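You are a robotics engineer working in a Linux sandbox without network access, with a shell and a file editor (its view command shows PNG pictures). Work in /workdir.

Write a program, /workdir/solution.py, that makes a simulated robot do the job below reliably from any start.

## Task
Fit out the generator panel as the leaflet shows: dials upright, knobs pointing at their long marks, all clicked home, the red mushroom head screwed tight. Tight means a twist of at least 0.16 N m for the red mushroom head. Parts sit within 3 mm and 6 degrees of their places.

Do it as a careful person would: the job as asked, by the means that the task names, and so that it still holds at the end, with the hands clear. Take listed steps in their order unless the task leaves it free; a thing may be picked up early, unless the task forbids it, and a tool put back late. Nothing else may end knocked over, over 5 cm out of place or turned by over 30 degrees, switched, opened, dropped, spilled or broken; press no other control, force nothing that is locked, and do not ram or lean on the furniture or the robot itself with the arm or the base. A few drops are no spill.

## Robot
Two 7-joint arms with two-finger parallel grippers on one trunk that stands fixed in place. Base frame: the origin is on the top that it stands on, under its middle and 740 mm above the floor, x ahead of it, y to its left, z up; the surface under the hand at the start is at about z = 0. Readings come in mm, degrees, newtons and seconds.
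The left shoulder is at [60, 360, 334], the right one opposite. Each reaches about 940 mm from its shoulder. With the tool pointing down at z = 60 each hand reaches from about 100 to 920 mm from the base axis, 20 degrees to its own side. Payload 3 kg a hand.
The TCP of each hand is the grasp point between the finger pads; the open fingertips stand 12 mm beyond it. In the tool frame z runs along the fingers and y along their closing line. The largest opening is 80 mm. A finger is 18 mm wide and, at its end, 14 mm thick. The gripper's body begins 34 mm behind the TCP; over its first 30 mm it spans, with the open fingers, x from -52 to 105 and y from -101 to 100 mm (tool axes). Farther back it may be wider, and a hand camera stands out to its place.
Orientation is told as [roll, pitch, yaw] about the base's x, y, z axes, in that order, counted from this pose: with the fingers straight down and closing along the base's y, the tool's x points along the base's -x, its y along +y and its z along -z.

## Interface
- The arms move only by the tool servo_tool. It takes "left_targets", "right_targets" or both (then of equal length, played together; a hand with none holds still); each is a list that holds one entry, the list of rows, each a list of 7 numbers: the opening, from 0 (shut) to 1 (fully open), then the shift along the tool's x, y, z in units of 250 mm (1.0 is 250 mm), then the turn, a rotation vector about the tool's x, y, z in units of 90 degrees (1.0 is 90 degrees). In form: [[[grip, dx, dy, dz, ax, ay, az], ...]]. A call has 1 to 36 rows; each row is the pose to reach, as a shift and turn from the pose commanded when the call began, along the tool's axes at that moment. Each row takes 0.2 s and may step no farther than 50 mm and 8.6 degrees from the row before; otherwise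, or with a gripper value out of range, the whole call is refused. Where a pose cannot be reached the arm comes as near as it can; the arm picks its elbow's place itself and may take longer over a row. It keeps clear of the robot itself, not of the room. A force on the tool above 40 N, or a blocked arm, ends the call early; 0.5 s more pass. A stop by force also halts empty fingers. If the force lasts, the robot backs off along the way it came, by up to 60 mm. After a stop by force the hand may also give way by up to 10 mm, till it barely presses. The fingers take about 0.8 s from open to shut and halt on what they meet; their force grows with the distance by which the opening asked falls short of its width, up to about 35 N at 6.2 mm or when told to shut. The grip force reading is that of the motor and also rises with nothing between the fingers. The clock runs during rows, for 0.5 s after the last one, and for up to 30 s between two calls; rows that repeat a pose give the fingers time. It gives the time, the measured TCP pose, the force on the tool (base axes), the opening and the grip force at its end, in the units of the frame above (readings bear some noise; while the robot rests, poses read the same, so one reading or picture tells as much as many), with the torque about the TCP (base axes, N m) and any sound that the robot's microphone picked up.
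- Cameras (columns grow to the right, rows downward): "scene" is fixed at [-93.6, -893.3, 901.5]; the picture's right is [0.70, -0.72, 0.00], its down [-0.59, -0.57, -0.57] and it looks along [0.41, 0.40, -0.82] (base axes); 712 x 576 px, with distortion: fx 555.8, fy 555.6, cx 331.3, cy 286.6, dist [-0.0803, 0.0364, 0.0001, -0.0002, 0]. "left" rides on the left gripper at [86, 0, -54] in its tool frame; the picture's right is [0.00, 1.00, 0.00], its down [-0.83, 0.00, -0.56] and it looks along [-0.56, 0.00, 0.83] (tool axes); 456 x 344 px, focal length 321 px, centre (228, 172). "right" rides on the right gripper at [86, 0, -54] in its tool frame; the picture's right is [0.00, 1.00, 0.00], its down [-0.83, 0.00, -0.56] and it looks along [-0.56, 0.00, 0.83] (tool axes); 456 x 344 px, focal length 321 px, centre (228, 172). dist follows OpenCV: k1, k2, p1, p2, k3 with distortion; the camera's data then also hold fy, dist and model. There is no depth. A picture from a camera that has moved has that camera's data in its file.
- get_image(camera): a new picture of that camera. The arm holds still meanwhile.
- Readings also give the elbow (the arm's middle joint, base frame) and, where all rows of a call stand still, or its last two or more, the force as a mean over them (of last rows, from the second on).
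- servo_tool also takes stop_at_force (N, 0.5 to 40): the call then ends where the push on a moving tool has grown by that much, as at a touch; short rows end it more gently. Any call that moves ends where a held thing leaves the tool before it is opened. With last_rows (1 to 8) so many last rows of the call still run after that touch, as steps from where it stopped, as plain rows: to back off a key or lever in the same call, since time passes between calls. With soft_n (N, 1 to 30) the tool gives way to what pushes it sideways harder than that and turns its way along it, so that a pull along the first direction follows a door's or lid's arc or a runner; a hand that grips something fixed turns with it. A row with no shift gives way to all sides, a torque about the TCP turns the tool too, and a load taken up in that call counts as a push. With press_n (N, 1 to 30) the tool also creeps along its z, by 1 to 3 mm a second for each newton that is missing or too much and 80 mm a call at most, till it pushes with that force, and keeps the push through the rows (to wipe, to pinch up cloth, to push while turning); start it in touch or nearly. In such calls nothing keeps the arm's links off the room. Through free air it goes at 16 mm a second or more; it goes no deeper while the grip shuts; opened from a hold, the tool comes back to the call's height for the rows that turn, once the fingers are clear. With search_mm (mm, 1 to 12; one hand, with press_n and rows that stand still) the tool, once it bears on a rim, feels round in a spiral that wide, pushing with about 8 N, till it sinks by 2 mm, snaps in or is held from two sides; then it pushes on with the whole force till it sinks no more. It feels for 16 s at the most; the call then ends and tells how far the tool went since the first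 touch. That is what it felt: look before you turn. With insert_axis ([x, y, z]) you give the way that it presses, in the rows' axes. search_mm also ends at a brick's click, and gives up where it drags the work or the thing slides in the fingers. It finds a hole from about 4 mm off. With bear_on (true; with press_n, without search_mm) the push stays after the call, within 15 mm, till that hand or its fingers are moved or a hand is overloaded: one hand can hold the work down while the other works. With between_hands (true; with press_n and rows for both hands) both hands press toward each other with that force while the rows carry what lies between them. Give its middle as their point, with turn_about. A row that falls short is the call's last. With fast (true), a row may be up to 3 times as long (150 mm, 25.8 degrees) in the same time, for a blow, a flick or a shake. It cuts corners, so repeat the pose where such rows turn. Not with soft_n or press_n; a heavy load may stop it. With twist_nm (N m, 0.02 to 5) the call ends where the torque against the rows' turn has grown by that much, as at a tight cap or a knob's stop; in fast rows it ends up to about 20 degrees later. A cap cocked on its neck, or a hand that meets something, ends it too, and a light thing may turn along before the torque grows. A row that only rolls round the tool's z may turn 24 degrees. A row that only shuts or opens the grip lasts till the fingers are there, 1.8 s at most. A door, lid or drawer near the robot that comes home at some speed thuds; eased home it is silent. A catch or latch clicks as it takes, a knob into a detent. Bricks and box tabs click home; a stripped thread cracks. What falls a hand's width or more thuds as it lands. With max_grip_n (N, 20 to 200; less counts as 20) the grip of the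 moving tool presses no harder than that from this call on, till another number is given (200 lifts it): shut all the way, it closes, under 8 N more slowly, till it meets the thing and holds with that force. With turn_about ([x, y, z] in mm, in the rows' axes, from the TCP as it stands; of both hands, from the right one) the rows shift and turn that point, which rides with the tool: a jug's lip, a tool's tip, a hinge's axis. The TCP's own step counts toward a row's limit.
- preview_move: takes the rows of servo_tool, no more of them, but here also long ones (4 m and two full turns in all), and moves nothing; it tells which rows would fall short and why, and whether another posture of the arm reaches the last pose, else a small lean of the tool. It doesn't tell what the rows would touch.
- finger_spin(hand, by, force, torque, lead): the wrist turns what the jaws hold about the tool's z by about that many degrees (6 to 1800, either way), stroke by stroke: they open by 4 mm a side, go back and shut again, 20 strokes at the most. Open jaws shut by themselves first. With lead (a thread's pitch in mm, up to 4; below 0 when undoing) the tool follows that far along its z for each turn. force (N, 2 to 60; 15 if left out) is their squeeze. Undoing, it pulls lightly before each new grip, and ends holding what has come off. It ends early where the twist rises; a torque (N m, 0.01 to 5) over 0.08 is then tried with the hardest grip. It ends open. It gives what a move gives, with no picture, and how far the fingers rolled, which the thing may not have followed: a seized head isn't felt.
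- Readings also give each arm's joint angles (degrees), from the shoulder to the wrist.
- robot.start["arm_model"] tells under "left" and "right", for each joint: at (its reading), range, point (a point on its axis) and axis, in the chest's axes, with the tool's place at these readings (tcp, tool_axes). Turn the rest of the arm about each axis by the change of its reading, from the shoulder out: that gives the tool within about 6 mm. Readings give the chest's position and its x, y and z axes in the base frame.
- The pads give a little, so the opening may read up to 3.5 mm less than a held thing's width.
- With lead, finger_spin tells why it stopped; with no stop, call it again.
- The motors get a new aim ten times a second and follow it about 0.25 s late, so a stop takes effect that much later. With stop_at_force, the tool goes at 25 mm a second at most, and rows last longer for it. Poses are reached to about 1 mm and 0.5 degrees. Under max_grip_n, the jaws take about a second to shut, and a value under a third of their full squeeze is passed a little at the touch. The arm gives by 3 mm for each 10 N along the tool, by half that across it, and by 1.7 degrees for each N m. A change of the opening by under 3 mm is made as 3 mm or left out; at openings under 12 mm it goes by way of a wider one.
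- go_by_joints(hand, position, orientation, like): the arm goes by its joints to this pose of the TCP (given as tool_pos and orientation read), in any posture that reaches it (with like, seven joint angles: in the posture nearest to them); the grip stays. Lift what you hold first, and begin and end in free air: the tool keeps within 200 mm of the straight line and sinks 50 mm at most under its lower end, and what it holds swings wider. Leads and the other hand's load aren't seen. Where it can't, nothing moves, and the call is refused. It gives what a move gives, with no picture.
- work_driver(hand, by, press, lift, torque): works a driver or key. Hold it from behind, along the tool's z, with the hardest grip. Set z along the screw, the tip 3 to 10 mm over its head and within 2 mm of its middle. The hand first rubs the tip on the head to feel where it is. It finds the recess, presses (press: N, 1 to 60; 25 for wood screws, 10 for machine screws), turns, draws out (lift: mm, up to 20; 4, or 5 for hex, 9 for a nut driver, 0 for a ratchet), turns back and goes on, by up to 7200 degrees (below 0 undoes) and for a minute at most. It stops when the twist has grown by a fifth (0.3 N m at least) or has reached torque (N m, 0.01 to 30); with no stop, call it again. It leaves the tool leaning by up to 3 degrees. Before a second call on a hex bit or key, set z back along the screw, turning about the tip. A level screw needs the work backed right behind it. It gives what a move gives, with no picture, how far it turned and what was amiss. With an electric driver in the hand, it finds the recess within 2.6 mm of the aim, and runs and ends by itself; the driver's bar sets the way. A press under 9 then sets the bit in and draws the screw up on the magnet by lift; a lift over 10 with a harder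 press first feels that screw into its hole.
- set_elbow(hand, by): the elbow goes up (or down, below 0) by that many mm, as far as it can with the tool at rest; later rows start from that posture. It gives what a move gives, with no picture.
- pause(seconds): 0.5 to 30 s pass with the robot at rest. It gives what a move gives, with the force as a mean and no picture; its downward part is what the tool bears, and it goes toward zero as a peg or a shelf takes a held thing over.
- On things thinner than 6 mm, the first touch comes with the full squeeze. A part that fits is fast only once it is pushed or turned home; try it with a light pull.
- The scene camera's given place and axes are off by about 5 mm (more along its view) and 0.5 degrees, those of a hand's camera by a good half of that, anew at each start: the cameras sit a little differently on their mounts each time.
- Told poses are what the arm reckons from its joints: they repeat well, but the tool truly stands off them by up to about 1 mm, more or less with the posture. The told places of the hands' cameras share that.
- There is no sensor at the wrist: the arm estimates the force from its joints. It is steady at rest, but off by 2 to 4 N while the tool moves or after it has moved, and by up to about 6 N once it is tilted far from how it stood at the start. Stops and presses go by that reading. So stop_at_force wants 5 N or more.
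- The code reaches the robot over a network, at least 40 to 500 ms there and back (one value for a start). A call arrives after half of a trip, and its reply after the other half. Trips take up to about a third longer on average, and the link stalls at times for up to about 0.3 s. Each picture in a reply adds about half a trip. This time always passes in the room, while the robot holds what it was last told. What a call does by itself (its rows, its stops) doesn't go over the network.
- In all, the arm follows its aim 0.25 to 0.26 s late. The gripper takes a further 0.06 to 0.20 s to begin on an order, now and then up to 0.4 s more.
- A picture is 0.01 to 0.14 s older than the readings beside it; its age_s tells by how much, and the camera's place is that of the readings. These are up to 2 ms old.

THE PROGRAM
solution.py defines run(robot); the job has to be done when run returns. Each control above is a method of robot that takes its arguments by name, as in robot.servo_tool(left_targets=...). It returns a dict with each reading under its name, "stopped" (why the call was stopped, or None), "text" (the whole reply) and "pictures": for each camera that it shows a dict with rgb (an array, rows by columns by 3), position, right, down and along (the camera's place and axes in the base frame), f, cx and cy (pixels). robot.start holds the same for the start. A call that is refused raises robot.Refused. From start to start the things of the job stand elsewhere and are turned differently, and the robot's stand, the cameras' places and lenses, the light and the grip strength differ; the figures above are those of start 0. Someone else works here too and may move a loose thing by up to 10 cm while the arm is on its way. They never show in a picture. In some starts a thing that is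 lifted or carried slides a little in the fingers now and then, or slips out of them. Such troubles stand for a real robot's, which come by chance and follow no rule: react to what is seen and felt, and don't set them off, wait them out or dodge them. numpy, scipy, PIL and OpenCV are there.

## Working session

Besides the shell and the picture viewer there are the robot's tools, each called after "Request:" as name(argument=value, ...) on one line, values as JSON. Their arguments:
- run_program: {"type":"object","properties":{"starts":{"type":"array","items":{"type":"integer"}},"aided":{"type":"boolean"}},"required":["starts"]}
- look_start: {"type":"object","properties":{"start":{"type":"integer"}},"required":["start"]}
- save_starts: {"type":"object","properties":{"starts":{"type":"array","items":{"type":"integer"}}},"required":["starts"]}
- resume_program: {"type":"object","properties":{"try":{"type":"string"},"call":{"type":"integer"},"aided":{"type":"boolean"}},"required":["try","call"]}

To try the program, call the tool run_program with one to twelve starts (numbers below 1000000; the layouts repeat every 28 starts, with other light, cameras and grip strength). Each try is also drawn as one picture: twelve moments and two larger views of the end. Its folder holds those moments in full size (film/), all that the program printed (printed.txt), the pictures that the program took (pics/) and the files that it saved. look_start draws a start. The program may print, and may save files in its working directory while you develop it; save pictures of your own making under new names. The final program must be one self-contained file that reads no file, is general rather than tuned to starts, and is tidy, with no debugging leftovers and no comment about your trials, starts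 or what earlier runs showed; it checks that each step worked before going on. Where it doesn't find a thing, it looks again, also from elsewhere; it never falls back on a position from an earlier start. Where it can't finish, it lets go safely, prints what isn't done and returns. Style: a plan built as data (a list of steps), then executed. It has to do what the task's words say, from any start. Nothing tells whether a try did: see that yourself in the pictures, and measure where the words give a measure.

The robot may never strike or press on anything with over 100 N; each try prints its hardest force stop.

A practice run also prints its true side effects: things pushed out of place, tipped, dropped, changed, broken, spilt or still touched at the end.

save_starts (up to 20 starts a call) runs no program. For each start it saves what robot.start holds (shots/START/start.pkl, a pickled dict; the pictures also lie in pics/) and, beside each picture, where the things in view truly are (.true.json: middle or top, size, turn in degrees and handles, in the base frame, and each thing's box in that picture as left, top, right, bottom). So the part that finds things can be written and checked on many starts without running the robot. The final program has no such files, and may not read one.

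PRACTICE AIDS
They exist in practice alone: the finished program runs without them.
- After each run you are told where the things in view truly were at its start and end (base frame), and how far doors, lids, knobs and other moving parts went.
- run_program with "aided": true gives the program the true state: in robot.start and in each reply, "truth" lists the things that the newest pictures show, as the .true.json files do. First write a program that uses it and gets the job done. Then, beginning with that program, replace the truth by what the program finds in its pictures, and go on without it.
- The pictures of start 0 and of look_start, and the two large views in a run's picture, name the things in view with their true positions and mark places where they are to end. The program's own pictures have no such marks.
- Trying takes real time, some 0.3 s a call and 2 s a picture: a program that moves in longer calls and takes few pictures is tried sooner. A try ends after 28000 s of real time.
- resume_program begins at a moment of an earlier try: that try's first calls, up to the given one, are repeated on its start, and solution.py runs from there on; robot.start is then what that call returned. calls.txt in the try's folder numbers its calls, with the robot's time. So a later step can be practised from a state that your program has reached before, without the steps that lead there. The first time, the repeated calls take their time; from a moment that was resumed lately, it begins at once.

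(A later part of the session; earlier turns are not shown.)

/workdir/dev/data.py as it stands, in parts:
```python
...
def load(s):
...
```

```bash
cd /workdir; cat src/10_head.py src/20_shapes.py
```

```text
"""Fits out the generator panel as its leaflet shows.

Lengths are in mm and angles in degrees, in the robot's base frame unless said otherwise.
"""
from dataclasses import dataclass, field

import cv2
import numpy as np
from scipy.optimize import least_squares
from scipy.spatial.transform import Rotation

UP = np.array([0.0, 0.0, 1.0])


# ---------------------------------------------------------------- poses

def turn(axis, degrees):
    return Rotation.from_euler(axis, degrees, degrees=True).as_matrix()


def angle_of(rotation):
    return np.degrees(Rotation.from_matrix(rotation).magnitude())


def wrapped(degrees, period=360):
    return (degrees + period / 2) % period - period / 2


@dataclass(frozen=True)
class Pose:
    p: np.ndarray
    R: np.ndarray

    @staticmethod
    def upright(x, y, z=0.0, yaw=0.0):
        return Pose(np.array([x, y, z], float), turn('z', yaw))

    def __mul__(self, other):
        return Pose(self.p + self.R @ other.p, self.R @ other.R)

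    def __call__(self, points):
        return self.p + np.asarray(points) @ self.R.T

    def inverse(self):
        return Pose(-self.R.T @ self.p, self.R.T)

    def shifted(self, shift):
        return Pose(self.p + shift, self.R)

    def at_height(self, z):
        return Pose(np.array([self.p[0], self.p[1], z]), self.R)

    def nudged(self, change, about=None):
        """The pose after a shift, change[:3], and a turn about a point, change[3:]."""
        about = self.p if about is None else about
        rotation = Rotation.from_rotvec(change[3:], degrees=True).as_matrix()
        return Pose(about + change[:3] + rotation @ (self.p - about), rotation @ self.R)

    @property
    def yaw(self):
        return np.degrees(np.arctan2(self.R[1, 0], self.R[0, 0]))

    @property
    def tilt(self):
        return np.degrees(np.arccos(np.clip(self.R[2, 2], -1, 1)))


# ---------------------------------------------------------------- what the things look like

# Colours, with the brightness of the panel's top as 1, and between which factors the light may scale them.
COLOURS = {
    'table': ((0.85, 0.85, 0.85), 0.65, 1.25), 'panel': ((0.92, 1.0, 0.965), 0.6, 1.15),
    'label': ((0.33, 0.33, 0.33), 0.5, 4.0), 'hole': ((0.1, 0.11, 0.1), 0.2, 6.0),
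    'body': ((0.25, 0.25, 0.25), 0.3, 1.7), 'chrome': ((0.7, 0.7, 0.7), 0.4, 2.2),
    'dial': ((1.3, 1.3, 1.3), 0.88, 1.2), 'strip': ((0.4, 0.4, 0.4), 0.6, 1.6),
    'pointer': ((1.2, 1.2, 1.2), 0.6, 1.2), 'paper': ((1.2, 1.2, 1.2), 0.8, 1.2),
    'black': ((0.33, 0.33, 0.34), 0.5, 1.5), 'grey': ((0.64, 0.66, 0.69), 0.65, 1.25),
    'white': ((1.25, 1.25, 1.25), 0.82, 1.2), 'yellow': ((1.2, 1.0, 0.3), 0.6, 1.2),
    'green': ((0.35, 0.85, 0.48), 0.6, 1.2), 'blue': ((0.31, 0.5, 1.02), 0.65, 1.2),
    'red': ((1.03, 0.31, 0.3), 0.6, 1.2), 'navy': ((0.35, 0.49, 0.82), 0.55, 1.2),
    'teal': ((0.33, 0.53, 0.57), 0.5, 1.3),
}
CODE = {name: code for code, name in enumerate(COLOURS)}
PALETTE = np.array([colour for colour, _, _ in COLOURS.values()], np.float32)
UNKNOWN = 255


# A shape is a list of convex pieces from the foot up: (colour, lower outline, upper outline).
# Once a part is mounted, its x axis points to the panel's far edge.

def circle(width, z, x=0.0, y=0.0):
    a = np.linspace(0, 2 * np.pi, 32, endpoint=False)
    return np.c_[x + width / 2 * np.cos(a), y + width / 2 * np.sin(a), np.full(len(a), z)]


def oblong(length, width, z, x=0.0, y=0.0):
    return np.array([x, y, z]) + np.array([[1, 1, 0], [-1, 1, 0], [-1, -1, 0], [1, -1, 0]]) * [length / 2, width / 2, 0]


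def square(width, z):
    return oblong(width, width, z)


def stack(outline, colour, *levels):
    """The pieces between successive (width, height) levels."""
    return [(colour, outline(*low), outline(*high)) for low, high in zip(levels, levels[1:])]


def decal(colour, outline):
    return [(colour, outline, outline)]


def meter(colour):
    return (stack(square, 'body', (43.6, 0), (43.6, 30)) + stack(square, colour, (47.6, 30), (47.6, 40.5))
            + decal('dial', square(39.8, 41)) + decal('strip', oblong(9.5, 39.8, 41, x=-15.15)))


def lamp(colour):
    return (stack(circle, 'body', (18, 0), (21.2, 2), (21.2, 24)) + stack(circle, 'chrome', (28.4, 24), (28.4, 28.1))
            + stack(circle, colour, (27, 28.1), (27, 35.1), (22, 36.3), (10, 37.6)))


def button(colour):
    return (stack(square, 'body', (20.8, 0), (20.8, 24)) + stack(square, 'grey', (27.3, 24), (27.3, 34.5))
            + stack(square, colour, (22, 34.5), (22, 37.2)))


def knob(colour):
    return (stack(circle, colour, (29.8, 0), (29.8, 2.9)) + stack(circle, colour, (25.7, 2.9), (24.1, 18.8))
            + decal('pointer', oblong(11.2, 2.55, 18.8, x=7.3)))


def collar(colour):
    return stack(circle, colour, (48.2, 0), (48.2, 9)) + decal('grey', circle(22.8, 9))


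def mushroom(colour):
    return (stack(circle, 'body', (21.4, 0), (21.4, 12))
            + stack(circle, colour, (39.2, 12), (39.2, 21.5), (34, 23.4), (22, 25)))


@dataclass(frozen=True)
class Kind:
    """A kind of part. Heights on the part count from its foot, `entry` and `home` from the panel's top."""
    draw: callable
    size: float          # its greatest width
    height: float
    width: float         # where the fingers hold it
    finger_tips: float   # how far down the fingers may reach
    square: bool
    symmetry: float      # the turn after which it looks the same; 0 if it is round
    entry: float         # where its foot meets the place
    home: float          # where its foot ends
    fastening: str
    leans: tuple         # of the hand that mounts it, the best first


METER = Kind(meter, 48, 41, 47.5, 32.5, True, 360, 0, -30, 'click', (14, 7, 21, 0))
LAMP = Kind(lamp, 29, 38, 27, 26.5, False, 0, 0, -24, 'click', (21, 28, 14, 7))
BUTTON = Kind(button, 28, 38, 27.2, 26.5, True, 90, 0, -24, 'click', (24, 28, 32, 17))
KNOB = Kind(knob, 30, 19, 24.5, 4.5, False, 360, 13, 1, 'click', (24, 28, 32, 17))
COLLAR = Kind(collar, 48, 9, 47, 2.5, False, 0, 24, 0, 'loose', (0, 7))
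MUSHROOM = Kind(mushroom, 40, 26, 39, 8, False, 0, 24, 15, 'thread', (0,))


@dataclass(eq=False)
class Part:
    name: str
    kind: Kind
    colour: str
    place: tuple         # on the panel's top, from its middle: toward the far edge, toward the left
    pose: Pose = None    # where it is believed to be
    mounted: bool = False
    shape: list = field(init=False)

    def __post_init__(self):
        self.shape = self.kind.draw(self.colour)


def leaflet_steps():
    """The job, in the order of the leaflet's steps."""
    return [
        Part('black meter', METER, 'black', (60, 108)),
        Part('grey meter', METER, 'grey', (60, 34)),
        Part('white meter', METER, 'white', (60, -40)),
        Part('yellow collar', COLLAR, 'yellow', STUD_PLACE),
        Part('red mushroom head', MUSHROOM, 'red', STUD_PLACE),
        Part('white lamp', LAMP, 'white', (-5, 116)),
        Part('yellow lamp', LAMP, 'yellow', (-5, 58)),
        Part('green lamp', LAMP, 'green', (-5, 0)),
        Part('blue lamp', LAMP, 'blue', (-5, -58)),
        Part('red lamp', LAMP, 'red', (-5, -116)),
        Part('green button', BUTTON, 'green', (-62, 116)),
        Part('red button', BUTTON, 'red', (-62, 58)),
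        Part('black button', BUTTON, 'black', (-62, 0)),
        Part('black knob', KNOB, 'black', (-62, -58)),
        Part('blue knob', KNOB, 'navy', (-62, -116)),
    ]


# The panel, from the middle of its top.
PANEL_HEIGHT = 50.0
STUD_PLACE = (60, -112)
PANEL_BOX = [('body', oblong(200, 300, -PANEL_HEIGHT), oblong(200, 300, 0))] + decal('panel', oblong(200, 300, 0))
PANEL_PRINT = sum(
    [decal('hole', oblong(45, 45, 0, 60, y)) + decal('label', oblong(9.5, 48, 0.5, 29.3, y)) for y in (108, 34, -40)]
    + [decal('hole', circle(22.3, 0, -5, y)) + decal('label', oblong(9.5, 48, 0.5, -26.3, y))
       + decal('label', oblong(9.5, 48, 0.5, -84.4, y)) for y in (116, 58, 0, -58, -116)]
    + [decal('hole', oblong(22.3, 22.3, 0, -62, y)) for y in (116, 58, 0)], [])
STUD = stack(circle, 'body', (21.6, 0), (21.6, 13.3), (17, 15.3)) + stack(circle, 'chrome', (8.2, 15.3), (8.2, 23))

# The leaflet's sheet, from the middle of its lower edge: x runs up its slope.
LEAFLET_SLOPE = 60.0
LEAFLET_SHEET = decal('paper', oblong(305, 420, 0, 152.5))
LEAFLET_PRINT = decal('table', oblong(325, 440, 0, 152.5)) + LEAFLET_SHEET + sum(
    (decal(colour, oblong(length, width, 0, x, y)) for colour, x, y, length, width in (
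        ('table', 290, 70, 18, 265), ('strip', 230, 135, 60, 100), ('table', 220, 0, 50, 70),
        ('table', 210, -108, 45, 80), ('table', 122, 160, 45, 80), ('table', 130, 0, 50, 80),
        ('table', 130, -133, 50, 80), ('table', 45, 155, 62, 95), ('strip', 52, 0, 62, 100),
        ('strip', 48, -133, 68, 105))), [])
```

```bash
cd /workdir; cat src/30_vision.py src/35_find.py
```

```text
# ---------------------------------------------------------------- pictures

class View:
    """A picture and its camera. `mount` is the shift and turn by which the camera sits off its given place."""

    def __init__(self, picture, mount=np.zeros(6), white=160.0):
        self.picture = picture
        self.image = picture['rgb'].astype(np.float32) / np.float32(white)
        self.size = self.image.shape[1::-1]
        self.unlikeness = {}
        self.remount(mount)

    def remount(self, mount):
        given = Rotation.from_matrix([self.picture[k] for k in ('right', 'down', 'along')]).as_matrix()
        self.origin = self.picture['position'] + mount[:3] @ given
        self.axes = Rotation.from_rotvec(mount[3:], degrees=True).as_matrix() @ given

    def project(self, points):
        local = (points - self.origin) @ self.axes.T
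        flat = local[..., :2] / np.maximum(local[..., 2:], 1.0)
        k1, k2 = self.picture.get('dist', (0, 0))[:2]
        r2 = np.minimum((flat ** 2).sum(-1, keepdims=True), 2.0)
        return flat * (1 + k1 * r2 + k2 * r2 ** 2) * self.picture['f'] + self.centre

    def cast(self, pixels, z):
        """Where the rays through these pixels meet the level z."""
        flat = (np.asarray(pixels) - self.centre) / self.picture['f']
        rays = flat @ self.axes[:2] + self.axes[2]
        return self.origin + rays * (z - self.origin[2]) / rays[..., 2:]

    @property
    def centre(self):
        return np.array([self.picture['cx'], self.picture['cy']]) - 0.5

    def inside(self, pixels, margin=0):
        return ((pixels >= margin) & (pixels <= np.subtract(self.size, 1 + margin))).all(-1)

    def unlike(self, code):
        """How far each pixel is from a colour, up to a limit."""
        if code not in self.unlikeness:
            colour, (_, dim, bright) = PALETTE[code], list(COLOURS.values())[code]
            light = np.clip(self.image @ colour / (colour @ colour), dim, bright)
            self.unlikeness[code] = np.minimum(np.linalg.norm(self.image - light[..., None] * colour, axis=2), 0.35)
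        return self.unlikeness[code]

    def sample(self, pixels):
        """Colours at a two-dimensional array of pixel places."""
        pixels = pixels.astype(np.float32)
        return cv2.remap(self.image, pixels[..., 0], pixels[..., 1], cv2.INTER_CUBIC, borderMode=cv2.BORDER_REPLICATE)


def faces(view, shape, pose):
    """The outlines that a shape shows, the farthest first: (colour code, corners in the shape's axes)."""
    eye = pose.inverse()(view.origin)[2]
    shown = []
    below = [piece for piece in shape if piece[1][0, 2] <= eye]
    above = [piece for piece in shape if piece[1][0, 2] > eye and piece[1] is not piece[2]]
    for colour, low, high in above[::-1] + below:
        corners = np.vstack([low, high])
        hull = cv2.convexHull(view.project(pose(corners)).astype(np.float32), returnPoints=False)
        shown.append((CODE[colour], corners[hull[:, 0]]))
    return shown


def paint(canvas, view, shape, pose, code=None, scale=1, corner=(0, 0)):
    """Draws a shape's colour codes, or one code all over it, on a canvas that begins at the pixel `corner`."""
    for own, corners in faces(view, shape, pose):
        pixels = (view.project(pose(corners)) - corner + 0.5) * scale - 0.5
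        cv2.fillConvexPoly(canvas, np.round(pixels * 16).astype(np.int32), own if code is None else code, shift=4)
    return canvas


def cover(view, things, margin=0):
    """The pixels that these (shape, pose) pairs take up."""
    canvas = np.zeros(view.size[::-1], np.uint8)
    for shape, pose in things:
        paint(canvas, view, shape, pose, 1)
    return cv2.dilate(canvas, np.ones((2 * margin + 1,) * 2, np.uint8)) > 0


def find_edges(view, shape, pose, reach, hidden=None):
    """Looks for a shape's edges within `reach` pixels of where the pose puts them.

    Gives the points of the shape that were found, their pixels, the edges' normals and how many were looked for.
    """
    fine = 4
    canvas = paint(np.zeros(np.multiply(view.size[::-1], fine), np.uint8), view, shape, pose, scale=fine)
    points, normals, codes = [], [], []
    for code, corners in faces(view, shape, pose):
        pixels = view.project(pose(corners))
        steps = np.roll(pixels, -1, 0) - pixels
        lengths = np.linalg.norm(steps, axis=1) + 1e-9
        along = np.r_[0, np.cumsum(lengths)]
        places = np.arange(1.0, along[-1], 2.0)
        side = np.searchsorted(along, places) - 1
        share = ((places - along[side]) / lengths[side])[:, None]
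        points.append(corners[side] * (1 - share) + np.roll(corners, -1, 0)[side] * share)
        normals.append((steps / lengths[:, None])[side, ::-1] * [1, -1])
        codes.append(np.full(len(side), code))
    points, normals, codes = np.vstack(points), np.vstack(normals), np.concatenate(codes)
    pixels = view.project(pose(points))
    keep = view.inside(pixels, reach + 2)
    if hidden is not None:
        keep[keep] = ~hidden[tuple(np.round(pixels[keep]).astype(int).T[::-1])]
    points, normals, codes, pixels = points[keep], normals[keep], codes[keep], pixels[keep]
    inner, outer = (canvas[tuple(np.round((pixels + way * normals + 0.5) * fine - 0.5).astype(int).T[::-1])]
                    for way in (-0.6, 0.6))
    keep = (inner == codes) & (outer != codes)
    points, normals, pixels, inner, outer = points[keep], normals[keep], pixels[keep], inner[keep], outer[keep]
    if not len(points):
        return points, pixels, normals, 0
    offsets = np.arange(-reach - 0.75, reach + 0.76, 0.25)
    profiles = view.sample(pixels[:, None] + normals[:, None] * offsets[:, None])
    slopes = profiles[:, 4:] - profiles[:, :-4]
    beyond = np.where(outer[:, None] == CODE['table'], profiles[:, -1], PALETTE[outer])
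    contrast = beyond - PALETTE[inner]
    contrast -= 0.6 * contrast.mean(1, keepdims=True)
    strength = np.einsum('nsc,nc->ns', slopes, contrast / (np.linalg.norm(contrast, axis=1, keepdims=True) + 1e-6))
    rows, best = np.arange(len(points)), strength[:, 1:-1].argmax(1) + 1
    before, peak, after = (strength[rows, best + k] for k in (-1, 0, 1))
    found = (peak > 0.04) & (peak >= before) & (peak >= after)
    offset = offsets[best + 2] + 0.125 * (before - after) / np.minimum(before - 2 * peak + after, -1e-6)
    return points[found], (pixels + normals * offset[:, None])[found], normals[found], len(points)


def edge_errors(view, pose, edges):
    points, pixels, normals, _ = edges
    return ((view.project(pose(points)) - pixels) * normals).sum(1)


def fit(view, shape, posed, spread, hidden=None, reaches=(3, 2, 1.5, 1.5), guess=None):
    """Fits a shape to a picture. `posed` makes a pose from numbers that lie about `spread` round zero.

    Gives the numbers and the share of the shape's edges that the picture bears out.
    """
    spread = np.asarray(spread, float)
    numbers = np.zeros(len(spread)) if guess is None else guess
    for reach in reaches:
        edges = find_edges(view, shape, posed(numbers), reach, hidden)
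        if len(edges[0]) < 12:
            return numbers, 0.0
        numbers = least_squares(lambda x: np.r_[edge_errors(view, posed(x), edges), x / spread], numbers,
                                loss='soft_l1', f_scale=0.4, x_scale=spread, max_nfev=12).x
    return numbers, (abs(edge_errors(view, posed(numbers), edges)) < 0.9).sum() / edges[3]


# ---------------------------------------------------------------- finding the panel and the leaflet

def find_print(view, shape, poses, slack, step=2.5):
    """Finds a flat print in the planes of these poses, up to `slack` off each; gives its likeness and pose."""
    corners = np.vstack([outline for _, outline, _ in shape])[:, :2]
    low, high = corners.min(0), corners.max(0)
    pattern = np.zeros((high - low).astype(int), np.float32)
    for colour, outline, _ in shape:
        cv2.fillConvexPoly(pattern, np.round(outline[:, :2] - low).astype(np.int32)[:, ::-1],
                           float(PALETTE[CODE[colour], 1]))
    pattern = cv2.resize(pattern, None, fx=1 / step, fy=1 / step, interpolation=cv2.INTER_AREA)
    pad = (np.array(slack) / step).astype(int)
    xs, ys = (low[k] + step * (np.arange(-pad[k], pattern.shape[k] + pad[k]) + 0.5) for k in (0, 1))
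    grid = np.stack(np.meshgrid(xs, ys, [0.0], indexing='ij'), -1)[:, :, 0]
    grey = cv2.GaussianBlur(view.image[..., 1], (0, 0), 0.8)
    best = (-1.0, None)
    for pose in poses:
        pixels = view.project(pose(grid)).astype(np.float32)
        flat = cv2.remap(grey, pixels[..., 0], pixels[..., 1], cv2.INTER_LINEAR, borderValue=float(grey.mean()))
        _, likeness, _, (column, row) = cv2.minMaxLoc(cv2.matchTemplate(flat, pattern, cv2.TM_CCOEFF_NORMED))
        if likeness > best[0]:
            best = (likeness, Pose(pose([*(np.array([row, column]) - pad) * step, 0]), pose.R))
    return best


def find_panel(view):
    poses = [Pose.upright(330, -350, PANEL_HEIGHT, yaw) for yaw in np.arange(-30, 30.1, 1.5)]
    likeness, pose = find_print(view, PANEL_BOX[1:] + PANEL_PRINT, poses, (160, 350))
    return pose if likeness > 0.55 else None


def find_leaflet(view, panel):
    slope = Pose(np.zeros(3), turn('y', -LEAFLET_SLOPE))
    poses = [panel.at_height(0) * Pose.upright(x, 0, 0, yaw) * slope
             for x in range(105, 250, 5) for yaw in range(-16, 17, 2)]
    likeness, pose = find_print(view, LEAFLET_PRINT, poses, (5, 300), step=5)
    return pose if likeness > 0.45 else None


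def panel_edges(view, panel, reach, hidden):
    """The edges of the labels and the near rims of the holes; a far rim blends into the hole's wall."""
    points, pixels, normals, _ = find_edges(view, PANEL_PRINT, panel, reach, hidden)
    keep = (points[:, 2] > 0.1) | (((view.project(view.origin - 100 * UP) - pixels) * normals).sum(1) > 0)
    return points[keep], pixels[keep], normals[keep], keep.sum()


def calibrate(views, hidden, panel):
    """The panel's pose and the camera's mount that agree best with several pictures, and the error left."""
    def posed(numbers):
        for view in views:
            view.remount(numbers[4:])
        return panel.nudged(np.r_[numbers[:3], 0, 0, numbers[3]])

    def errors(numbers):
        pose = posed(numbers)
        return np.concatenate([edge_errors(view, pose, edges) for view, edges in zip(views, found)])

    spread = np.array([20, 20, 0.1, 3, 1, 1, 1.5, 0.1, 0.1, 0.1])
    numbers = np.zeros(10)
    for reach in (9, 7, 5, 3, 2):
        pose = posed(numbers)
        found = [panel_edges(view, pose, reach, mask) for view, mask in zip(views, hidden)]
        numbers = least_squares(lambda x: np.r_[errors(x), x / spread], numbers, loss='soft_l1', f_scale=0.4,
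                                x_scale='jac', max_nfev=20).x
    return posed(numbers), numbers[4:], np.median(abs(errors(numbers)))


def light_on_panel(view, panel):
    """The pixel value of a neutral grey that is as bright as the panel's top."""
    bare = panel([[x, y, 0] for x in (-45, -5, 15) for y in (-87, -29, 29, 87)])
    return np.median(view.sample(view.project(bare)[None])[0], 0) / PALETTE[CODE['panel']]


# ---------------------------------------------------------------- finding the parts

@dataclass
class Sighting:
    part: Part
    pose: Pose
    evidence: float      # mm^2 of the picture that the part explains, weighted by how well
    quality: float       # the evidence as a share of what a perfect picture would give


class Search:
    """Looks for parts in one picture, given the colour codes that are expected there without them."""

    def __init__(self, view, expected):
        self.view = view
        self.hidden = expected == UNKNOWN
        self.background = np.ones(expected.shape, np.float32)
        for code in np.unique(expected[~self.hidden]):
            near = cv2.dilate((expected == code).astype(np.uint8), np.ones((5, 5), np.uint8)) > 0
            self.background[near] = np.minimum(self.background, view.unlike(code))[near]
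        self.gains = {}

    def gain(self, code):
        """How much better a colour explains each pixel than the background does."""
        if code not in self.gains:
            self.gains[code] = np.where(self.hidden, np.float32(0), self.background - self.view.unlike(code))
        return self.gains[code]

    def hints(self, part, colours, z, most):
        """The places at the level z where the picture shows a patch of these colours, about the part's size."""
        size = int(part.kind.size * 0.8 * self.view.picture['f'] / (self.view.origin[2] - z)) | 1
        gain = np.maximum(np.max([self.gain(CODE[colour]) for colour in colours], 0), 0)
        patch = cv2.GaussianBlur(gain, (0, 0), size / 3.5) - cv2.blur(gain, (3 * size, 3 * size))
        rows, columns = np.nonzero((patch > 0.025) & (patch == cv2.dilate(patch, np.ones((size, size), np.uint8))))
        order = np.argsort(-patch[rows, columns])[:most]
        return self.view.cast(np.c_[columns, rows][order], z)

    def match(self, part, pose, slack):
        """Slides the part, posed so, by up to `slack` mm to where it explains the picture best."""
        view = self.view
        middle = pose([0, 0, part.kind.height / 2])
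        scale = view.picture['f'] / np.linalg.norm(middle - view.origin)
        pad, rim = int(slack * scale) + 1, int(3 * scale) + 1
        pixels = view.project(pose(np.vstack([np.vstack(piece[1:]) for piece in part.shape])))
        corner = np.floor(pixels.min(0)).astype(int) - rim
        size = np.ceil(pixels.max(0)).astype(int) + rim + 1 - corner
        if not view.inside(view.project(middle)) or size.max() > 300:
            return Sighting(part, pose, 0.0, 0.0)
        codes = paint(np.zeros(size[::-1], np.uint8), view, part.shape, pose, corner=corner)
        around = cv2.dilate(codes, np.ones((2 * rim + 1,) * 2, np.uint8)) > 0
        shift = np.float32([[1, 0, pad - corner[0]], [0, 1, pad - corner[1]]])
        total, ideal = 0, 1e-6
        for code in np.unique(codes[around]):
            gain = self.gain(code) if code else -np.maximum(self.gain(CODE[part.colour]), 0)
            window = cv2.warpAffine(gain, shift, tuple(map(int, size + 2 * pad)), flags=cv2.INTER_NEAREST)
            region = ((codes == code) & around).astype(np.float32)
            total = total + cv2.matchTemplate(window, region, cv2.TM_CCORR)
            ideal += region.sum() * (0.3 if code and code not in (CODE['grey'], CODE['chrome']) else 0)
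        _, best, _, place = cv2.minMaxLoc(total)
        moved = view.cast(view.project(middle) + place - pad, middle[2])
        return Sighting(part, pose.shifted(moved - middle), best / scale ** 2, best / ideal)

    def standing(self, part, z=0.0):
        """Sightings of a part that stands upright at the level z."""
        kind = part.kind
        colours = ('dial',) if kind is METER else (part.colour,)
        sightings = []
        for x, y, _ in self.hints(part, colours, z + kind.height, most=6):
            yaws = np.arange(0, kind.symmetry, 15) if kind.square else [0]
            best = max((self.match(part, Pose.upright(x, y, z, yaw), 12) for yaw in yaws), key=lambda s: s.evidence)
            if best.quality > 0.15:
                yaws = np.arange(0, 360, 10) if kind is KNOB else best.pose.yaw + np.array([-5, 0, 5]) * kind.square
                sightings.append(max((self.match(part, Pose.upright(*best.pose.p, yaw), 2) for yaw in set(yaws)),
                                     key=lambda s: s.evidence))
        return sightings


def share_out(sightings, least=0.3):
    """Gives each part its best sighting, and each place to the part that explains it best."""
    chosen = []
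    for sighting in sorted(sightings, key=lambda s: -s.evidence * s.quality):
        clash = any(other.part is sighting.part or np.linalg.norm(other.pose.p - sighting.pose.p)
                    < (other.part.kind.size + sighting.part.kind.size) * 0.45 for other in chosen)
        if sighting.quality > least and not clash:
            chosen.append(sighting)
    return chosen
```

```bash
cd /workdir; cat dev/base.py dev/kinc.py dev/exp.py dev/vis.py dev/data.py dev/t3.py
```

```text
import time, pickle, re
import numpy as np
import cv2
from scipy.spatial.transform import Rotation as Rot
np.set_printoptions(precision=1,suppress=True)
R0 = np.diag([-1.0, 1.0, -1.0])
def rpy(r, p, y):
    return Rot.from_euler('xyz', [r, p, y], degrees=True).as_matrix() @ R0
def to_rpy(R):
    return Rot.from_matrix(R @ R0).as_euler('xyz', degrees=True)
class Arm:
    def __init__(s, robot, side):
        s.robot, s.side = robot, side
        s.take(robot.start); s.grip = min(1,s.width/80)
    def take(s, r):
        s.r = r
        s.p = np.array(r[s.side+'_tool_pos'], float)
        s.R = rpy(*r[s.side+'_orientation'])
        s.width = r[s.side+'_gripper_width']
        s.q = r[s.side+'_joint angles']
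        s.F = np.array(r[s.side+'_contact_force'])
        return r
    def rows(s, p, R, grip=None, step=45, n=None, hold=0):
        g = s.grip if grip is None else grip
        d = s.R.T @ (np.array(p, float) - s.p)
        w = Rot.from_matrix(s.R.T @ R).as_rotvec(degrees=True)
        n = n or max(1, int(np.ceil(max(np.linalg.norm(d)/step, np.linalg.norm(w)/8))))
        rows=[[g, *(d*k/n/250), *(w*k/n/90)] for k in range(1, n+1)]
        return [[float(x) for x in r] for r in rows+[rows[-1]]*hold]
    def log(s,tag):
        r=s.r;h=re.findall(r'heard: [^\n]*',r['text'])
        print(tag,'->', s.p, np.array(r[s.side+'_orientation']), 'q',np.round(s.q).astype(int),'F', s.F,'w', s.width, (r['stopped'] or '')[:70], h or '')
    def go(s, p=None, R=None, grip=None, step=45, n=None, hold=0, quiet=False, **kw):
        p = s.p if p is None else p; R = s.R if R is None else R
        rows = s.rows(p, R, grip, step, n, hold)
        if grip is not None: s.grip = grip
        r = s.take(s.robot.servo_tool(**{s.side+'_targets': [rows]}, **kw))
        if not quiet: s.log('%s %s'%(np.round(p,1),kw or ''))
        return r
    def look(s, name=None):
        r = s.robot.get_image(camera=s.side)
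        pic=r['pictures'][s.side]
        if name: pickle.dump((pic,r.get('truth'),s.p,s.R),open(name+'.pkl','wb'))
        return pic
CAM=np.array([86,0,-54.0]); CAX=np.array([[0,1,0],[-.8267,0,-.5627],[-.5627,0,.8267]])
def view_pose(target, dist, pitch, yaw, roll=0):
    R=rpy(roll,pitch,yaw)
    c=np.array(target,float)-dist*(R@CAX[2])
    return c-R@CAM, R
class Kin:
    def __init__(s,start,side):
        m=start['arm_model'][side]
        C=np.array(start['chest axes'],float);o=np.array(start['chest position'],float)
        s.at=np.array(m['at']);s.lo,s.hi=np.array(m['range']).T
        s.point=o+np.array(m['point'])@C;s.axis=np.array(m['axis'])@C
        s.axis/=np.linalg.norm(s.axis,axis=1)[:,None]
        s.tcp=o+np.array(m['tcp'])@C;s.R=Rot.from_matrix((np.array(m['tool_axes'])@C).T).as_matrix()
    def fk(s,q):
        q=np.atleast_2d(q);n=len(q);R=np.tile(np.eye(3),(n,1,1));t=np.zeros((n,3));P=[];A=[]
        for i in range(7):
            P.append(R@s.point[i]+t);A.append(R@s.axis[i])
            Q=Rot.from_rotvec(np.radians(q[:,i]-s.at[i])[:,None]*s.axis[i]).as_matrix()
            R=R@Q;t=P[-1]-R@s.point[i]
        return R@s.tcp+t,R@s.R,np.stack(P,1),np.stack(A,1)
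    def ik(s,p,R,q0,free=(0,1,3,4,5,6),it=40,clip=False):
        q=np.array(np.broadcast_to(q0,(len(p),7)),float);free=list(free)
        for k in range(it):
            t,M,P,A=s.fk(q)
            e=np.c_[p-t,200*Rot.from_matrix(R@M.transpose(0,2,1)).as_rotvec()]
            J=np.concatenate([np.cross(A,t[:,None]-P),200*A],2)[:,free].transpose(0,2,1)
            d=np.degrees((J.transpose(0,2,1)@np.linalg.solve(J@J.transpose(0,2,1)+25*np.eye(6),e[...,None]))[...,0])
            q[:,free]+=d*np.minimum(1,25/(abs(d).max(1,keepdims=True)+1e-9))
            if clip: q=np.clip(q,s.lo+1,s.hi-1)
        return q,np.linalg.norm(e,axis=1)
def say(r):
    t=r['text']
    keep=[l for l in t.split('\n') if not any(l.startswith(k) for k in('left_','right_','chest','t:','right joints','left joints'))]
    print('   TEXT:',' | '.join(keep)[:600])
def tr(a,name,tag=None):
    r=a.robot.get_image(camera=a.side)
    if tag: pickle.dump((r['pictures'][a.side],r.get('truth'),a.p,a.R),open(tag+'.pkl','wb'))
    for x in r['truth']:
        if x['name']==name: print('   TRUTH',x['centre'],'yaw',x['yaw'],'tilt',x['tilt'],x['foot_top_z'])
def park(robot):
    L=Arm(robot,'left');L.go([L.p[0],L.p[1],480],quiet=True);L.go([450,250,480],quiet=True)
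def low(lean): return 12*np.cos(np.radians(lean))+9*np.sin(np.radians(lean))
def jump(a,p,R,q3=0):
    K=Kin(a.robot.start,a.side);az=np.degrees(np.arctan2(p[1]+360,p[0]-60))
    q,e=K.ik(np.array([p],float),R[None],[az,0,q3,150,0,40,az-to_rpy(R)[2]])
    t=time.time();t0=a.r['t']
    a.take(a.robot.go_by_joints(hand=a.side,position=[float(x) for x in p],orientation=[float(x) for x in to_rpy(R)],like=[float(x) for x in q[0]]))
    a.log('jump %s like %s sim %.1f real %.1f'%(np.round(p),np.round(q[0]).astype(int),a.r['t']-t0,time.time()-t))
import pickle,numpy as np,cv2
import sol
from sol import *
from tile import tile
np.set_printoptions(precision=2,suppress=True,linewidth=160)
CAL=pickle.load(open('/workdir/dev/cal0.pkl','rb'))
def shape_of(name,d=None):
    c=[w for w in name.split() if w in COLOURS and w!='panel' and w!='pointer'][0]
    f={'meter':meter,'lamp':lamp,'pushbutton':button,'knob':knob,'collar':collar,'head':mushroom}[name.split()[-1]]
    if f is knob and c=='blue': c='navy'
    return f(c) if d is None else f(c,d)
def tpose(x): return Pose.upright(x['centre'][0],x['centre'][1],x['foot_top_z'][0],x['yaw']+90)
def overlay(view,shape,pose,half=None,k=4,hidden=None,gamma=.7):
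    px=view.project(pose(np.vstack([np.vstack(s[1:]) for s in shape])));mid=(px.max(0)+px.min(0))/2
    half=half or int((px.max(0)-px.min(0)).max()/2+10);k=k if k>0 else -k/(2*half)
    M=np.array([[k,0,-(mid[0]-half)*k],[0,k,-(mid[1]-half)*k]],float)
    im=cv2.warpAffine(view.picture['rgb'][...,::-1],M,(int(2*half*k),)*2,flags=cv2.INTER_CUBIC)
    im=(255*(im/255.)**gamma).astype(np.uint8)
    e=find_edges(view,shape,pose,1.5,hidden)
    for u in view.project(pose(e[0]))*k+M[:,2]: cv2.circle(im,tuple(u.round().astype(int)),1,(255,0,255),-1)
    return im
def loadpk(run,n):
    x=pickle.load(open(f'/workdir/runs/{run}/{n}.pkl','rb'));return x[0],{t['name']:t for t in x[1]},x[2:]
TN={'black meter':'black panel meter','grey meter':'grey panel meter','white meter':'white panel meter','yellow collar':'yellow stop collar','red mushroom head':'red mushroom head','black knob':'black pointer knob','blue knob':'blue pointer knob'}
for c in('white','yellow','green','blue','red'): TN[c+' lamp']=c+' pilot lamp'
for c in('green','red','black'): TN[c+' button']='square '+c+' pushbutton'
def fmask(v):
    m=np.zeros((344,456),bool);m[250:,:110]=1;m[250:,346:]=1;return m
import glob,pickle,re
DIRS={int(re.search(r'start(\d+)',d).group(1)):d for n in('008','009','010','011') for d in glob.glob(f'/workdir/runs/{n}_start*')}
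def load(s):
    pics={};T={}
    for n in [f's{k}' for k in range(6)]+[f'c{k}' for k in range(4)]+['leaf']:
        try: p,t=pickle.load(open(f'{DIRS[s]}/{n}.pkl','rb'))
        except FileNotFoundError: continue
        pics[n]=p
        for x in t: T[x['name']]=x
    return pics,T
from vis import *
from data import load
import time
out={}
for s in range(28):
    pics,T=load(s);t=time.time()
    sc=View(pickle.load(open(f'../shots/{s}/start.pkl','rb'))['pictures']['scene'])
    P0=find_panel(sc);V=[View(pics[f'c{k}']) for k in range(4)];P1=find_panel(V[1]);t1=time.time()-t
    P,m,e=calibrate(V,[fmask(v) for v in V],P1);t2=time.time()-t
    white=light_on_panel(View(pics['c1'],m,1.),P)
    L=find_leaflet(sc,P);Lt=Pose.upright(*T['leaflet']['centre'][:2],0,T['leaflet']['yaw']+90)*Pose.upright(-96.5,0)
    print(s,P0.p[:2],P.p,'%.2f'%P.yaw,m,'%.2f'%e,white.round(),None if L is None else ((L.p-Lt.p)[:2].round(),round(L.yaw-Lt.yaw)),'%.1f %.1f %.1f'%(t1,t2,time.time()-t))
    out[s]=(P.p,P.R,m,white)
pickle.dump(out,open('cal1.pkl','wb'))
```

```bash
cd /workdir; python3 -c "
import pickle,sys
sys.path.insert(0,'dev')
from data import load
pics,T=load(1)
for k,v in T.items(): print(k,v)
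s=pickle.load(open('shots/1/start.pkl','rb'))
print(s.keys()); print(s['arm_model'])
"; cat dev/tile.py; cat dev/plot.py | head -50
```

```text
yellow stop collar {'name': 'yellow stop collar', 'centre': [423.0, -148.0, 5.0], 'size': [48.0, 48.0, 9.0], 'yaw': -76.0, 'tilt': 0, 'foot_top_z': [0.0, 9.0]}
black panel meter {'name': 'black panel meter', 'centre': [188.0, -56.0, 21.0], 'size': [48.0, 48.0, 41.0], 'yaw': -83.0, 'tilt': 0, 'foot_top_z': [0.0, 41.0]}
grey panel meter {'name': 'grey panel meter', 'centre': [455.0, -31.0, 21.0], 'size': [48.0, 48.0, 41.0], 'yaw': -86.0, 'tilt': 0, 'foot_top_z': [0.0, 41.0]}
white panel meter {'name': 'white panel meter', 'centre': [292.0, -60.0, 21.0], 'size': [48.0, 48.0, 41.0], 'yaw': -76.0, 'tilt': 0, 'foot_top_z': [0.0, 41.0]}
white pilot lamp {'name': 'white pilot lamp', 'centre': [368.0, -622.0, 19.0], 'size': [29.0, 29.0, 38.0], 'yaw': -105.0, 'tilt': 0, 'foot_top_z': [0.0, 38.0]}
yellow pilot lamp {'name': 'yellow pilot lamp', 'centre': [176.0, -455.0, 19.0], 'size': [29.0, 29.0, 38.0], 'yaw': -76.0, 'tilt': 0, 'foot_top_z': [0.0, 38.0]}
green pilot lamp {'name': 'green pilot lamp', 'centre': [243.0, -592.0, 19.0], 'size': [29.0, 29.0, 38.0], 'yaw': -77.0, 'tilt': 0, 'foot_top_z': [0.0, 38.0]}
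blue pilot lamp {'name': 'blue pilot lamp', 'centre': [418.0, -582.0, 19.0], 'size': [29.0, 29.0, 38.0], 'yaw': -104.0, 'tilt': 0, 'foot_top_z': [0.0, 38.0]}
red pilot lamp {'name': 'red pilot lamp', 'centre': [300.0, -643.0, 19.0], 'size': [29.0, 29.0, 38.0], 'yaw': -91.0, 'tilt': 0, 'foot_top_z': [0.0, 38.0]}
square green pushbutton {'name': 'square green pushbutton', 'centre': [346.0, -571.0, 19.0], 'size': [28.0, 28.0, 38.0], 'yaw': -105.0, 'tilt': 0, 'foot_top_z': [0.0, 38.0]}
square red pushbutton {'name': 'square red pushbutton', 'centre': [421.0, -652.0, 19.0], 'size': [28.0, 28.0, 38.0], 'yaw': -76.0, 'tilt': 0, 'foot_top_z': [0.0, 38.0]}
square black pushbutton {'name': 'square black pushbutton', 'centre': [178.0, -509.0, 19.0], 'size': [28.0, 28.0, 38.0], 'yaw': -53.0, 'tilt': 0, 'foot_top_z': [0.0, 38.0]}
black pointer knob {'name': 'black pointer knob', 'centre': [168.0, -144.0, 10.0], 'size': [30.0, 30.0, 19.0], 'yaw': -125.0, 'tilt': 0, 'foot_top_z': [0.0, 19.0]}
blue pointer knob {'name': 'blue pointer knob', 'centre': [116.0, -229.0, 10.0], 'size': [30.0, 30.0, 19.0], 'yaw': -65.0, 'tilt': 0, 'foot_top_z': [0.0, 19.0]}
red mushroom head {'name': 'red mushroom head', 'centre': [358.0, -106.0, 13.0], 'size': [40.0, 40.0, 26.0], 'yaw': -89.0, 'tilt': 0, 'foot_top_z': [0.0, 26.0]}
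swab tube {'name': 'swab tube', 'centre': [433.0, 280.0, 40.0], 'size': [30.0, 30.0, 80.0], 'yaw': -90.0, 'tilt': 0, 'foot_top_z': [0.0, 80.0]}
leaflet {'name': 'leaflet', 'centre': [584.0, -394.0, 133.0], 'size': [420.0, 193.0, 265.0], 'yaw': -89.0, 'tilt': 0, 'foot_top_z': [0.0, 265.0]}
teal caddy {'name': 'teal caddy', 'centre': [333.0, 125.0, 14.0], 'size': [200.0, 245.0, 28.0], 'yaw': -90.0, 'tilt': 0, 'foot_top_z': [0.0, 28.0]}
dict_keys(['stopped', 'text', 't', 'left_tool_pos', 'left_orientation', 'left_contact_force', 'left_ft_torque', 'left_gripper_width', 'left_gripper_force', 'left_joint angles', 'left_elbow', 'right_tool_pos', 'right_orientation', 'right_contact_force', 'right_ft_torque', 'right_gripper_width', 'right_gripper_force', 'right_joint angles', 'right_elbow', 'chest position', 'chest axes', 'pictures', 'arm_model'])
{'left': {'at': [36.35, 3.79, 4.19, 119.25, -0.45, 56.92, 40.71], 'range': [[-164.0, 164.0], [-99.0, 99.0], [-164.0, 164.0], [6.0, 174.0], [-164.0, 164.0], [-33.0, 179.0], [-209.0, 119.0]], 'point': [[60.0, 360.0, 0.0], [60.0, 360.0, 0.0], [76.8, 347.6, 315.3], [139.4, 294.1, 309.9], [417.8, 55.1, 169.8], [417.8, 55.1, 169.8], [484.6, -2.3, 62.9]], 'axis': [[0.0, 0.0, -1.0], [0.5927, 0.8054, 0.0], [-0.0532, 0.0391, -0.9978], [0.6499, 0.76, -0.0048], [-0.6356, 0.5469, 0.5449], [0.6531, 0.7572, 0.0018], [-0.002, -0.0006, 1.0]], 'slides': [False, False, False, False, False, False, False], 'tcp': [484.9, -2.2, -37.1], 'tool_axes': [[-1.0, 0.0013, -0.002], [0.0013, 1.0, 0.0006], [0.002, 0.0006, -1.0]]}, 'right': {'at': [-23.18, -41.23, 3.88, 161.17, 2.99, 60.05, -21.9], 'range': [[-164.0, 164.0], [-99.0, 99.0], [-164.0, 164.0], [6.0, 174.0], [-164.0, 164.0], [-33.0, 179.0], [-209.0, 119.0]], 'point': [[60.0, -360.0, 0.0], [60.0, -360.0, 0.0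], [-131.5, -278.0, 237.7], [-72.3, -297.3, 291.9], [276.5, -431.8, 171.5], [276.5, -431.8, 171.5], [358.2, -464.3, 64.5]], 'axis': [[0.0, 0.0, 1.0], [0.3936, 0.9193, 0.0], [-0.6059, 0.2594, 0.7521], [0.346, 0.9372, -0.0446], [0.8047, -0.3208, -0.4995], [0.3707, 0.9288, 0.0006], [0.0, 0.0007, -1.0]], 'slides': [False, False, False, False, False, False, False], 'tcp': [358.2, -464.2, -35.5], 'tool_axes': [[-1.0, -0.0025, 0.0], [-0.0025, 1.0, 0.0007], [0.0, 0.0007, -1.0]]}}
import sys,cv2,numpy as np
def tile(files,out,cols=2,scale=1.0,labels=None):
    ims=[cv2.imread(f) if isinstance(f,str) else f for f in files]
    ims=[cv2.resize(i,None,fx=scale,fy=scale,interpolation=cv2.INTER_CUBIC if scale>1 else cv2.INTER_AREA) for i in ims]
    h=max(i.shape[0] for i in ims);w=max(i.shape[1] for i in ims)
    rows=(len(ims)+cols-1)//cols
    o=np.zeros((rows*h,cols*w,3),np.uint8)
    for k,i in enumerate(ims):
        y,x=k//cols*h,k%cols*w
        o[y:y+i.shape[0],x:x+i.shape[1]]=i
        if labels: cv2.putText(o,str(labels[k]),(x+3,y+15),0,0.5,(0,255,255),1)
    cv2.imwrite(out,o)
if __name__=='__main__':
    tile(sys.argv[4:],sys.argv[1],int(sys.argv[2]),float(sys.argv[3]),[f.split('/')[-1][:-4] for f in sys.argv[4:]])
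import pickle,numpy as np,cv2
from tile import tile
out=pickle.load(open('layouts.pkl','rb'))
col={'yellow':(0,220,255),'black':(30,30,30),'grey':(130,130,130),'white':(255,255,255),'green':(0,180,0),'blue':(255,80,0),'red':(0,0,255)}
ims=[]
sc=0.5
for s,(b,th) in out.items():
    im=np.full((310,470,3),200,np.uint8)
    f=lambda x,y:(int((120-y)*sc),int((600-x)*sc))
    py=round((b[2]+50)/100)*100-50
    cv2.rectangle(im,f(430,py+150),f(230,py-150),(150,180,150),-1)
    cv2.circle(im,f(60,-360),int(75*sc),(255,255,255),-1);cv2.circle(im,f(60,-360),int(200*sc),(0,0,0),1)
    hard=[]
    for n,t in th.items():
        x,y,_=t['centre']
        if n in('leaflet','teal caddy'):
            a=np.radians(t['yaw']);R=np.array([[np.cos(a),-np.sin(a)],[np.sin(a),np.cos(a)]])
            P=np.array([[1,1],[1,-1],[-1,-1],[-1,1]])*np.array(t['size'][:2])/2@R.T+[x,y]
            cv2.polylines(im,[np.array([f(*p) for p in P])],True,(0,0,0));continue
        c=next((v for k,v in col.items() if k in n),None)
        if c is None: continue
        if 'meter' in n or 'button' in n:
            a=np.radians(t['yaw']);R=np.array([[np.cos(a),-np.sin(a)],[np.sin(a),np.cos(a)]])
            P=np.array([[1,1],[1,-1],[-1,-1],[-1,1]])*t['size'][0]/2@R.T+[x,y]
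            cv2.fillPoly(im,[np.array([f(*p) for p in P])],c)
        else: cv2.circle(im,f(x,y),int(t['size'][0]/2*sc),c,-1)
        r=np.hypot(x-60,y+360)
        if r<215: hard.append(f"{n.replace('pointer ','').replace('square ','').replace('pilot ','').replace('panel ','')}({x:.0f},{y:.0f}) r{r:.0f}")
    print(s,py,hard)
    ims.append(im)
tile(ims,'../view/a.png',4,1.0,list(out))
```

View /workdir/start0/pics/000_scene.png

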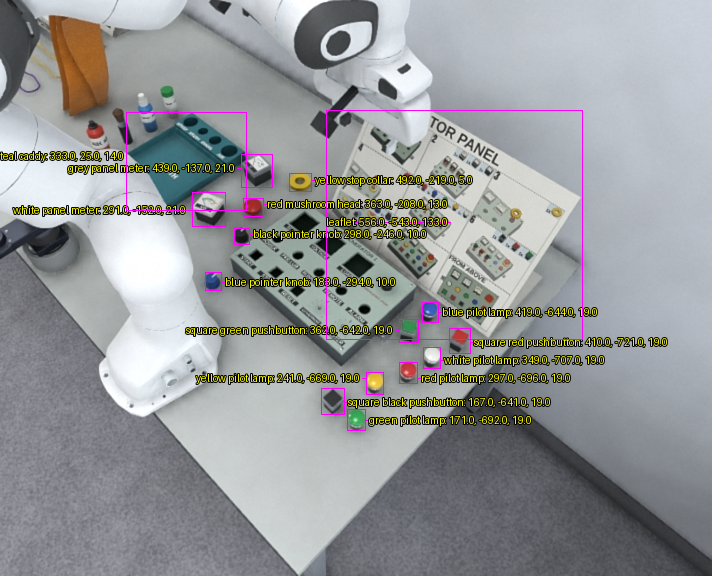

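```bash
cd /workdir/dev; python3 plot.py
```

```text
0 -450 ['blue knob(183,-294) r140']
1 -350 ['yellow lamp(176,-455) r150', 'black pushbutton(178,-509) r190', 'blue knob(116,-229) r142']
2 -450 ['black meter(163,-199) r191', 'blue knob(159,-266) r137']
3 -350 ['black pushbutton(173,-508) r186', 'black knob(185,-216) r191']
4 -350 ['black pushbutton(178,-452) r150', 'black knob(200,-208) r207']
5 -350 ['yellow lamp(201,-490) r192', 'black pushbutton(141,-529) r187', 'black knob(168,-232) r167']
6 -350 ['black pushbutton(143,-488) r153', 'black knob(167,-239) r162']
7 -450 ['blue knob(170,-253) r153']
8 -450 []
9 -350 ['red lamp(165,-502) r177', 'black knob(194,-246) r176']
10 -450 ['blue knob(207,-231) r196']
11 -450 []
12 -450 ['black meter(166,-263) r144', 'blue knob(177,-341) r119']
13 -450 ['black pushbutton(151,-535) r197', 'blue knob(191,-219) r192']
14 -350 ['black knob(191,-238) r179']
15 -450 ['black meter(178,-217) r185']
16 -250 ['yellow lamp(218,-478) r197', 'black pushbutton(209,-423) r162']
17 -450 ['black meter(152,-249) r144']
18 -350 ['black knob(186,-262) r160']
19 -450 ['yellow lamp(169,-542) r212']
20 -350 ['green lamp(154,-545) r208', 'black pushbutton(137,-495) r155']
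21 -450 ['black meter(137,-192) r185', 'black knob(191,-297) r145']
22 -450 ['black meter(132,-200) r175', 'blue knob(183,-294) r140']
23 -450 ['black meter(168,-183) r207']
24 -450 ['blue knob(181,-216) r188']
25 -350 ['black pushbutton(134,-549) r203']
26 -350 ['yellow lamp(168,-446) r138', 'black knob(193,-256) r169']
27 -450 ['black knob(182,-275) r149']
```

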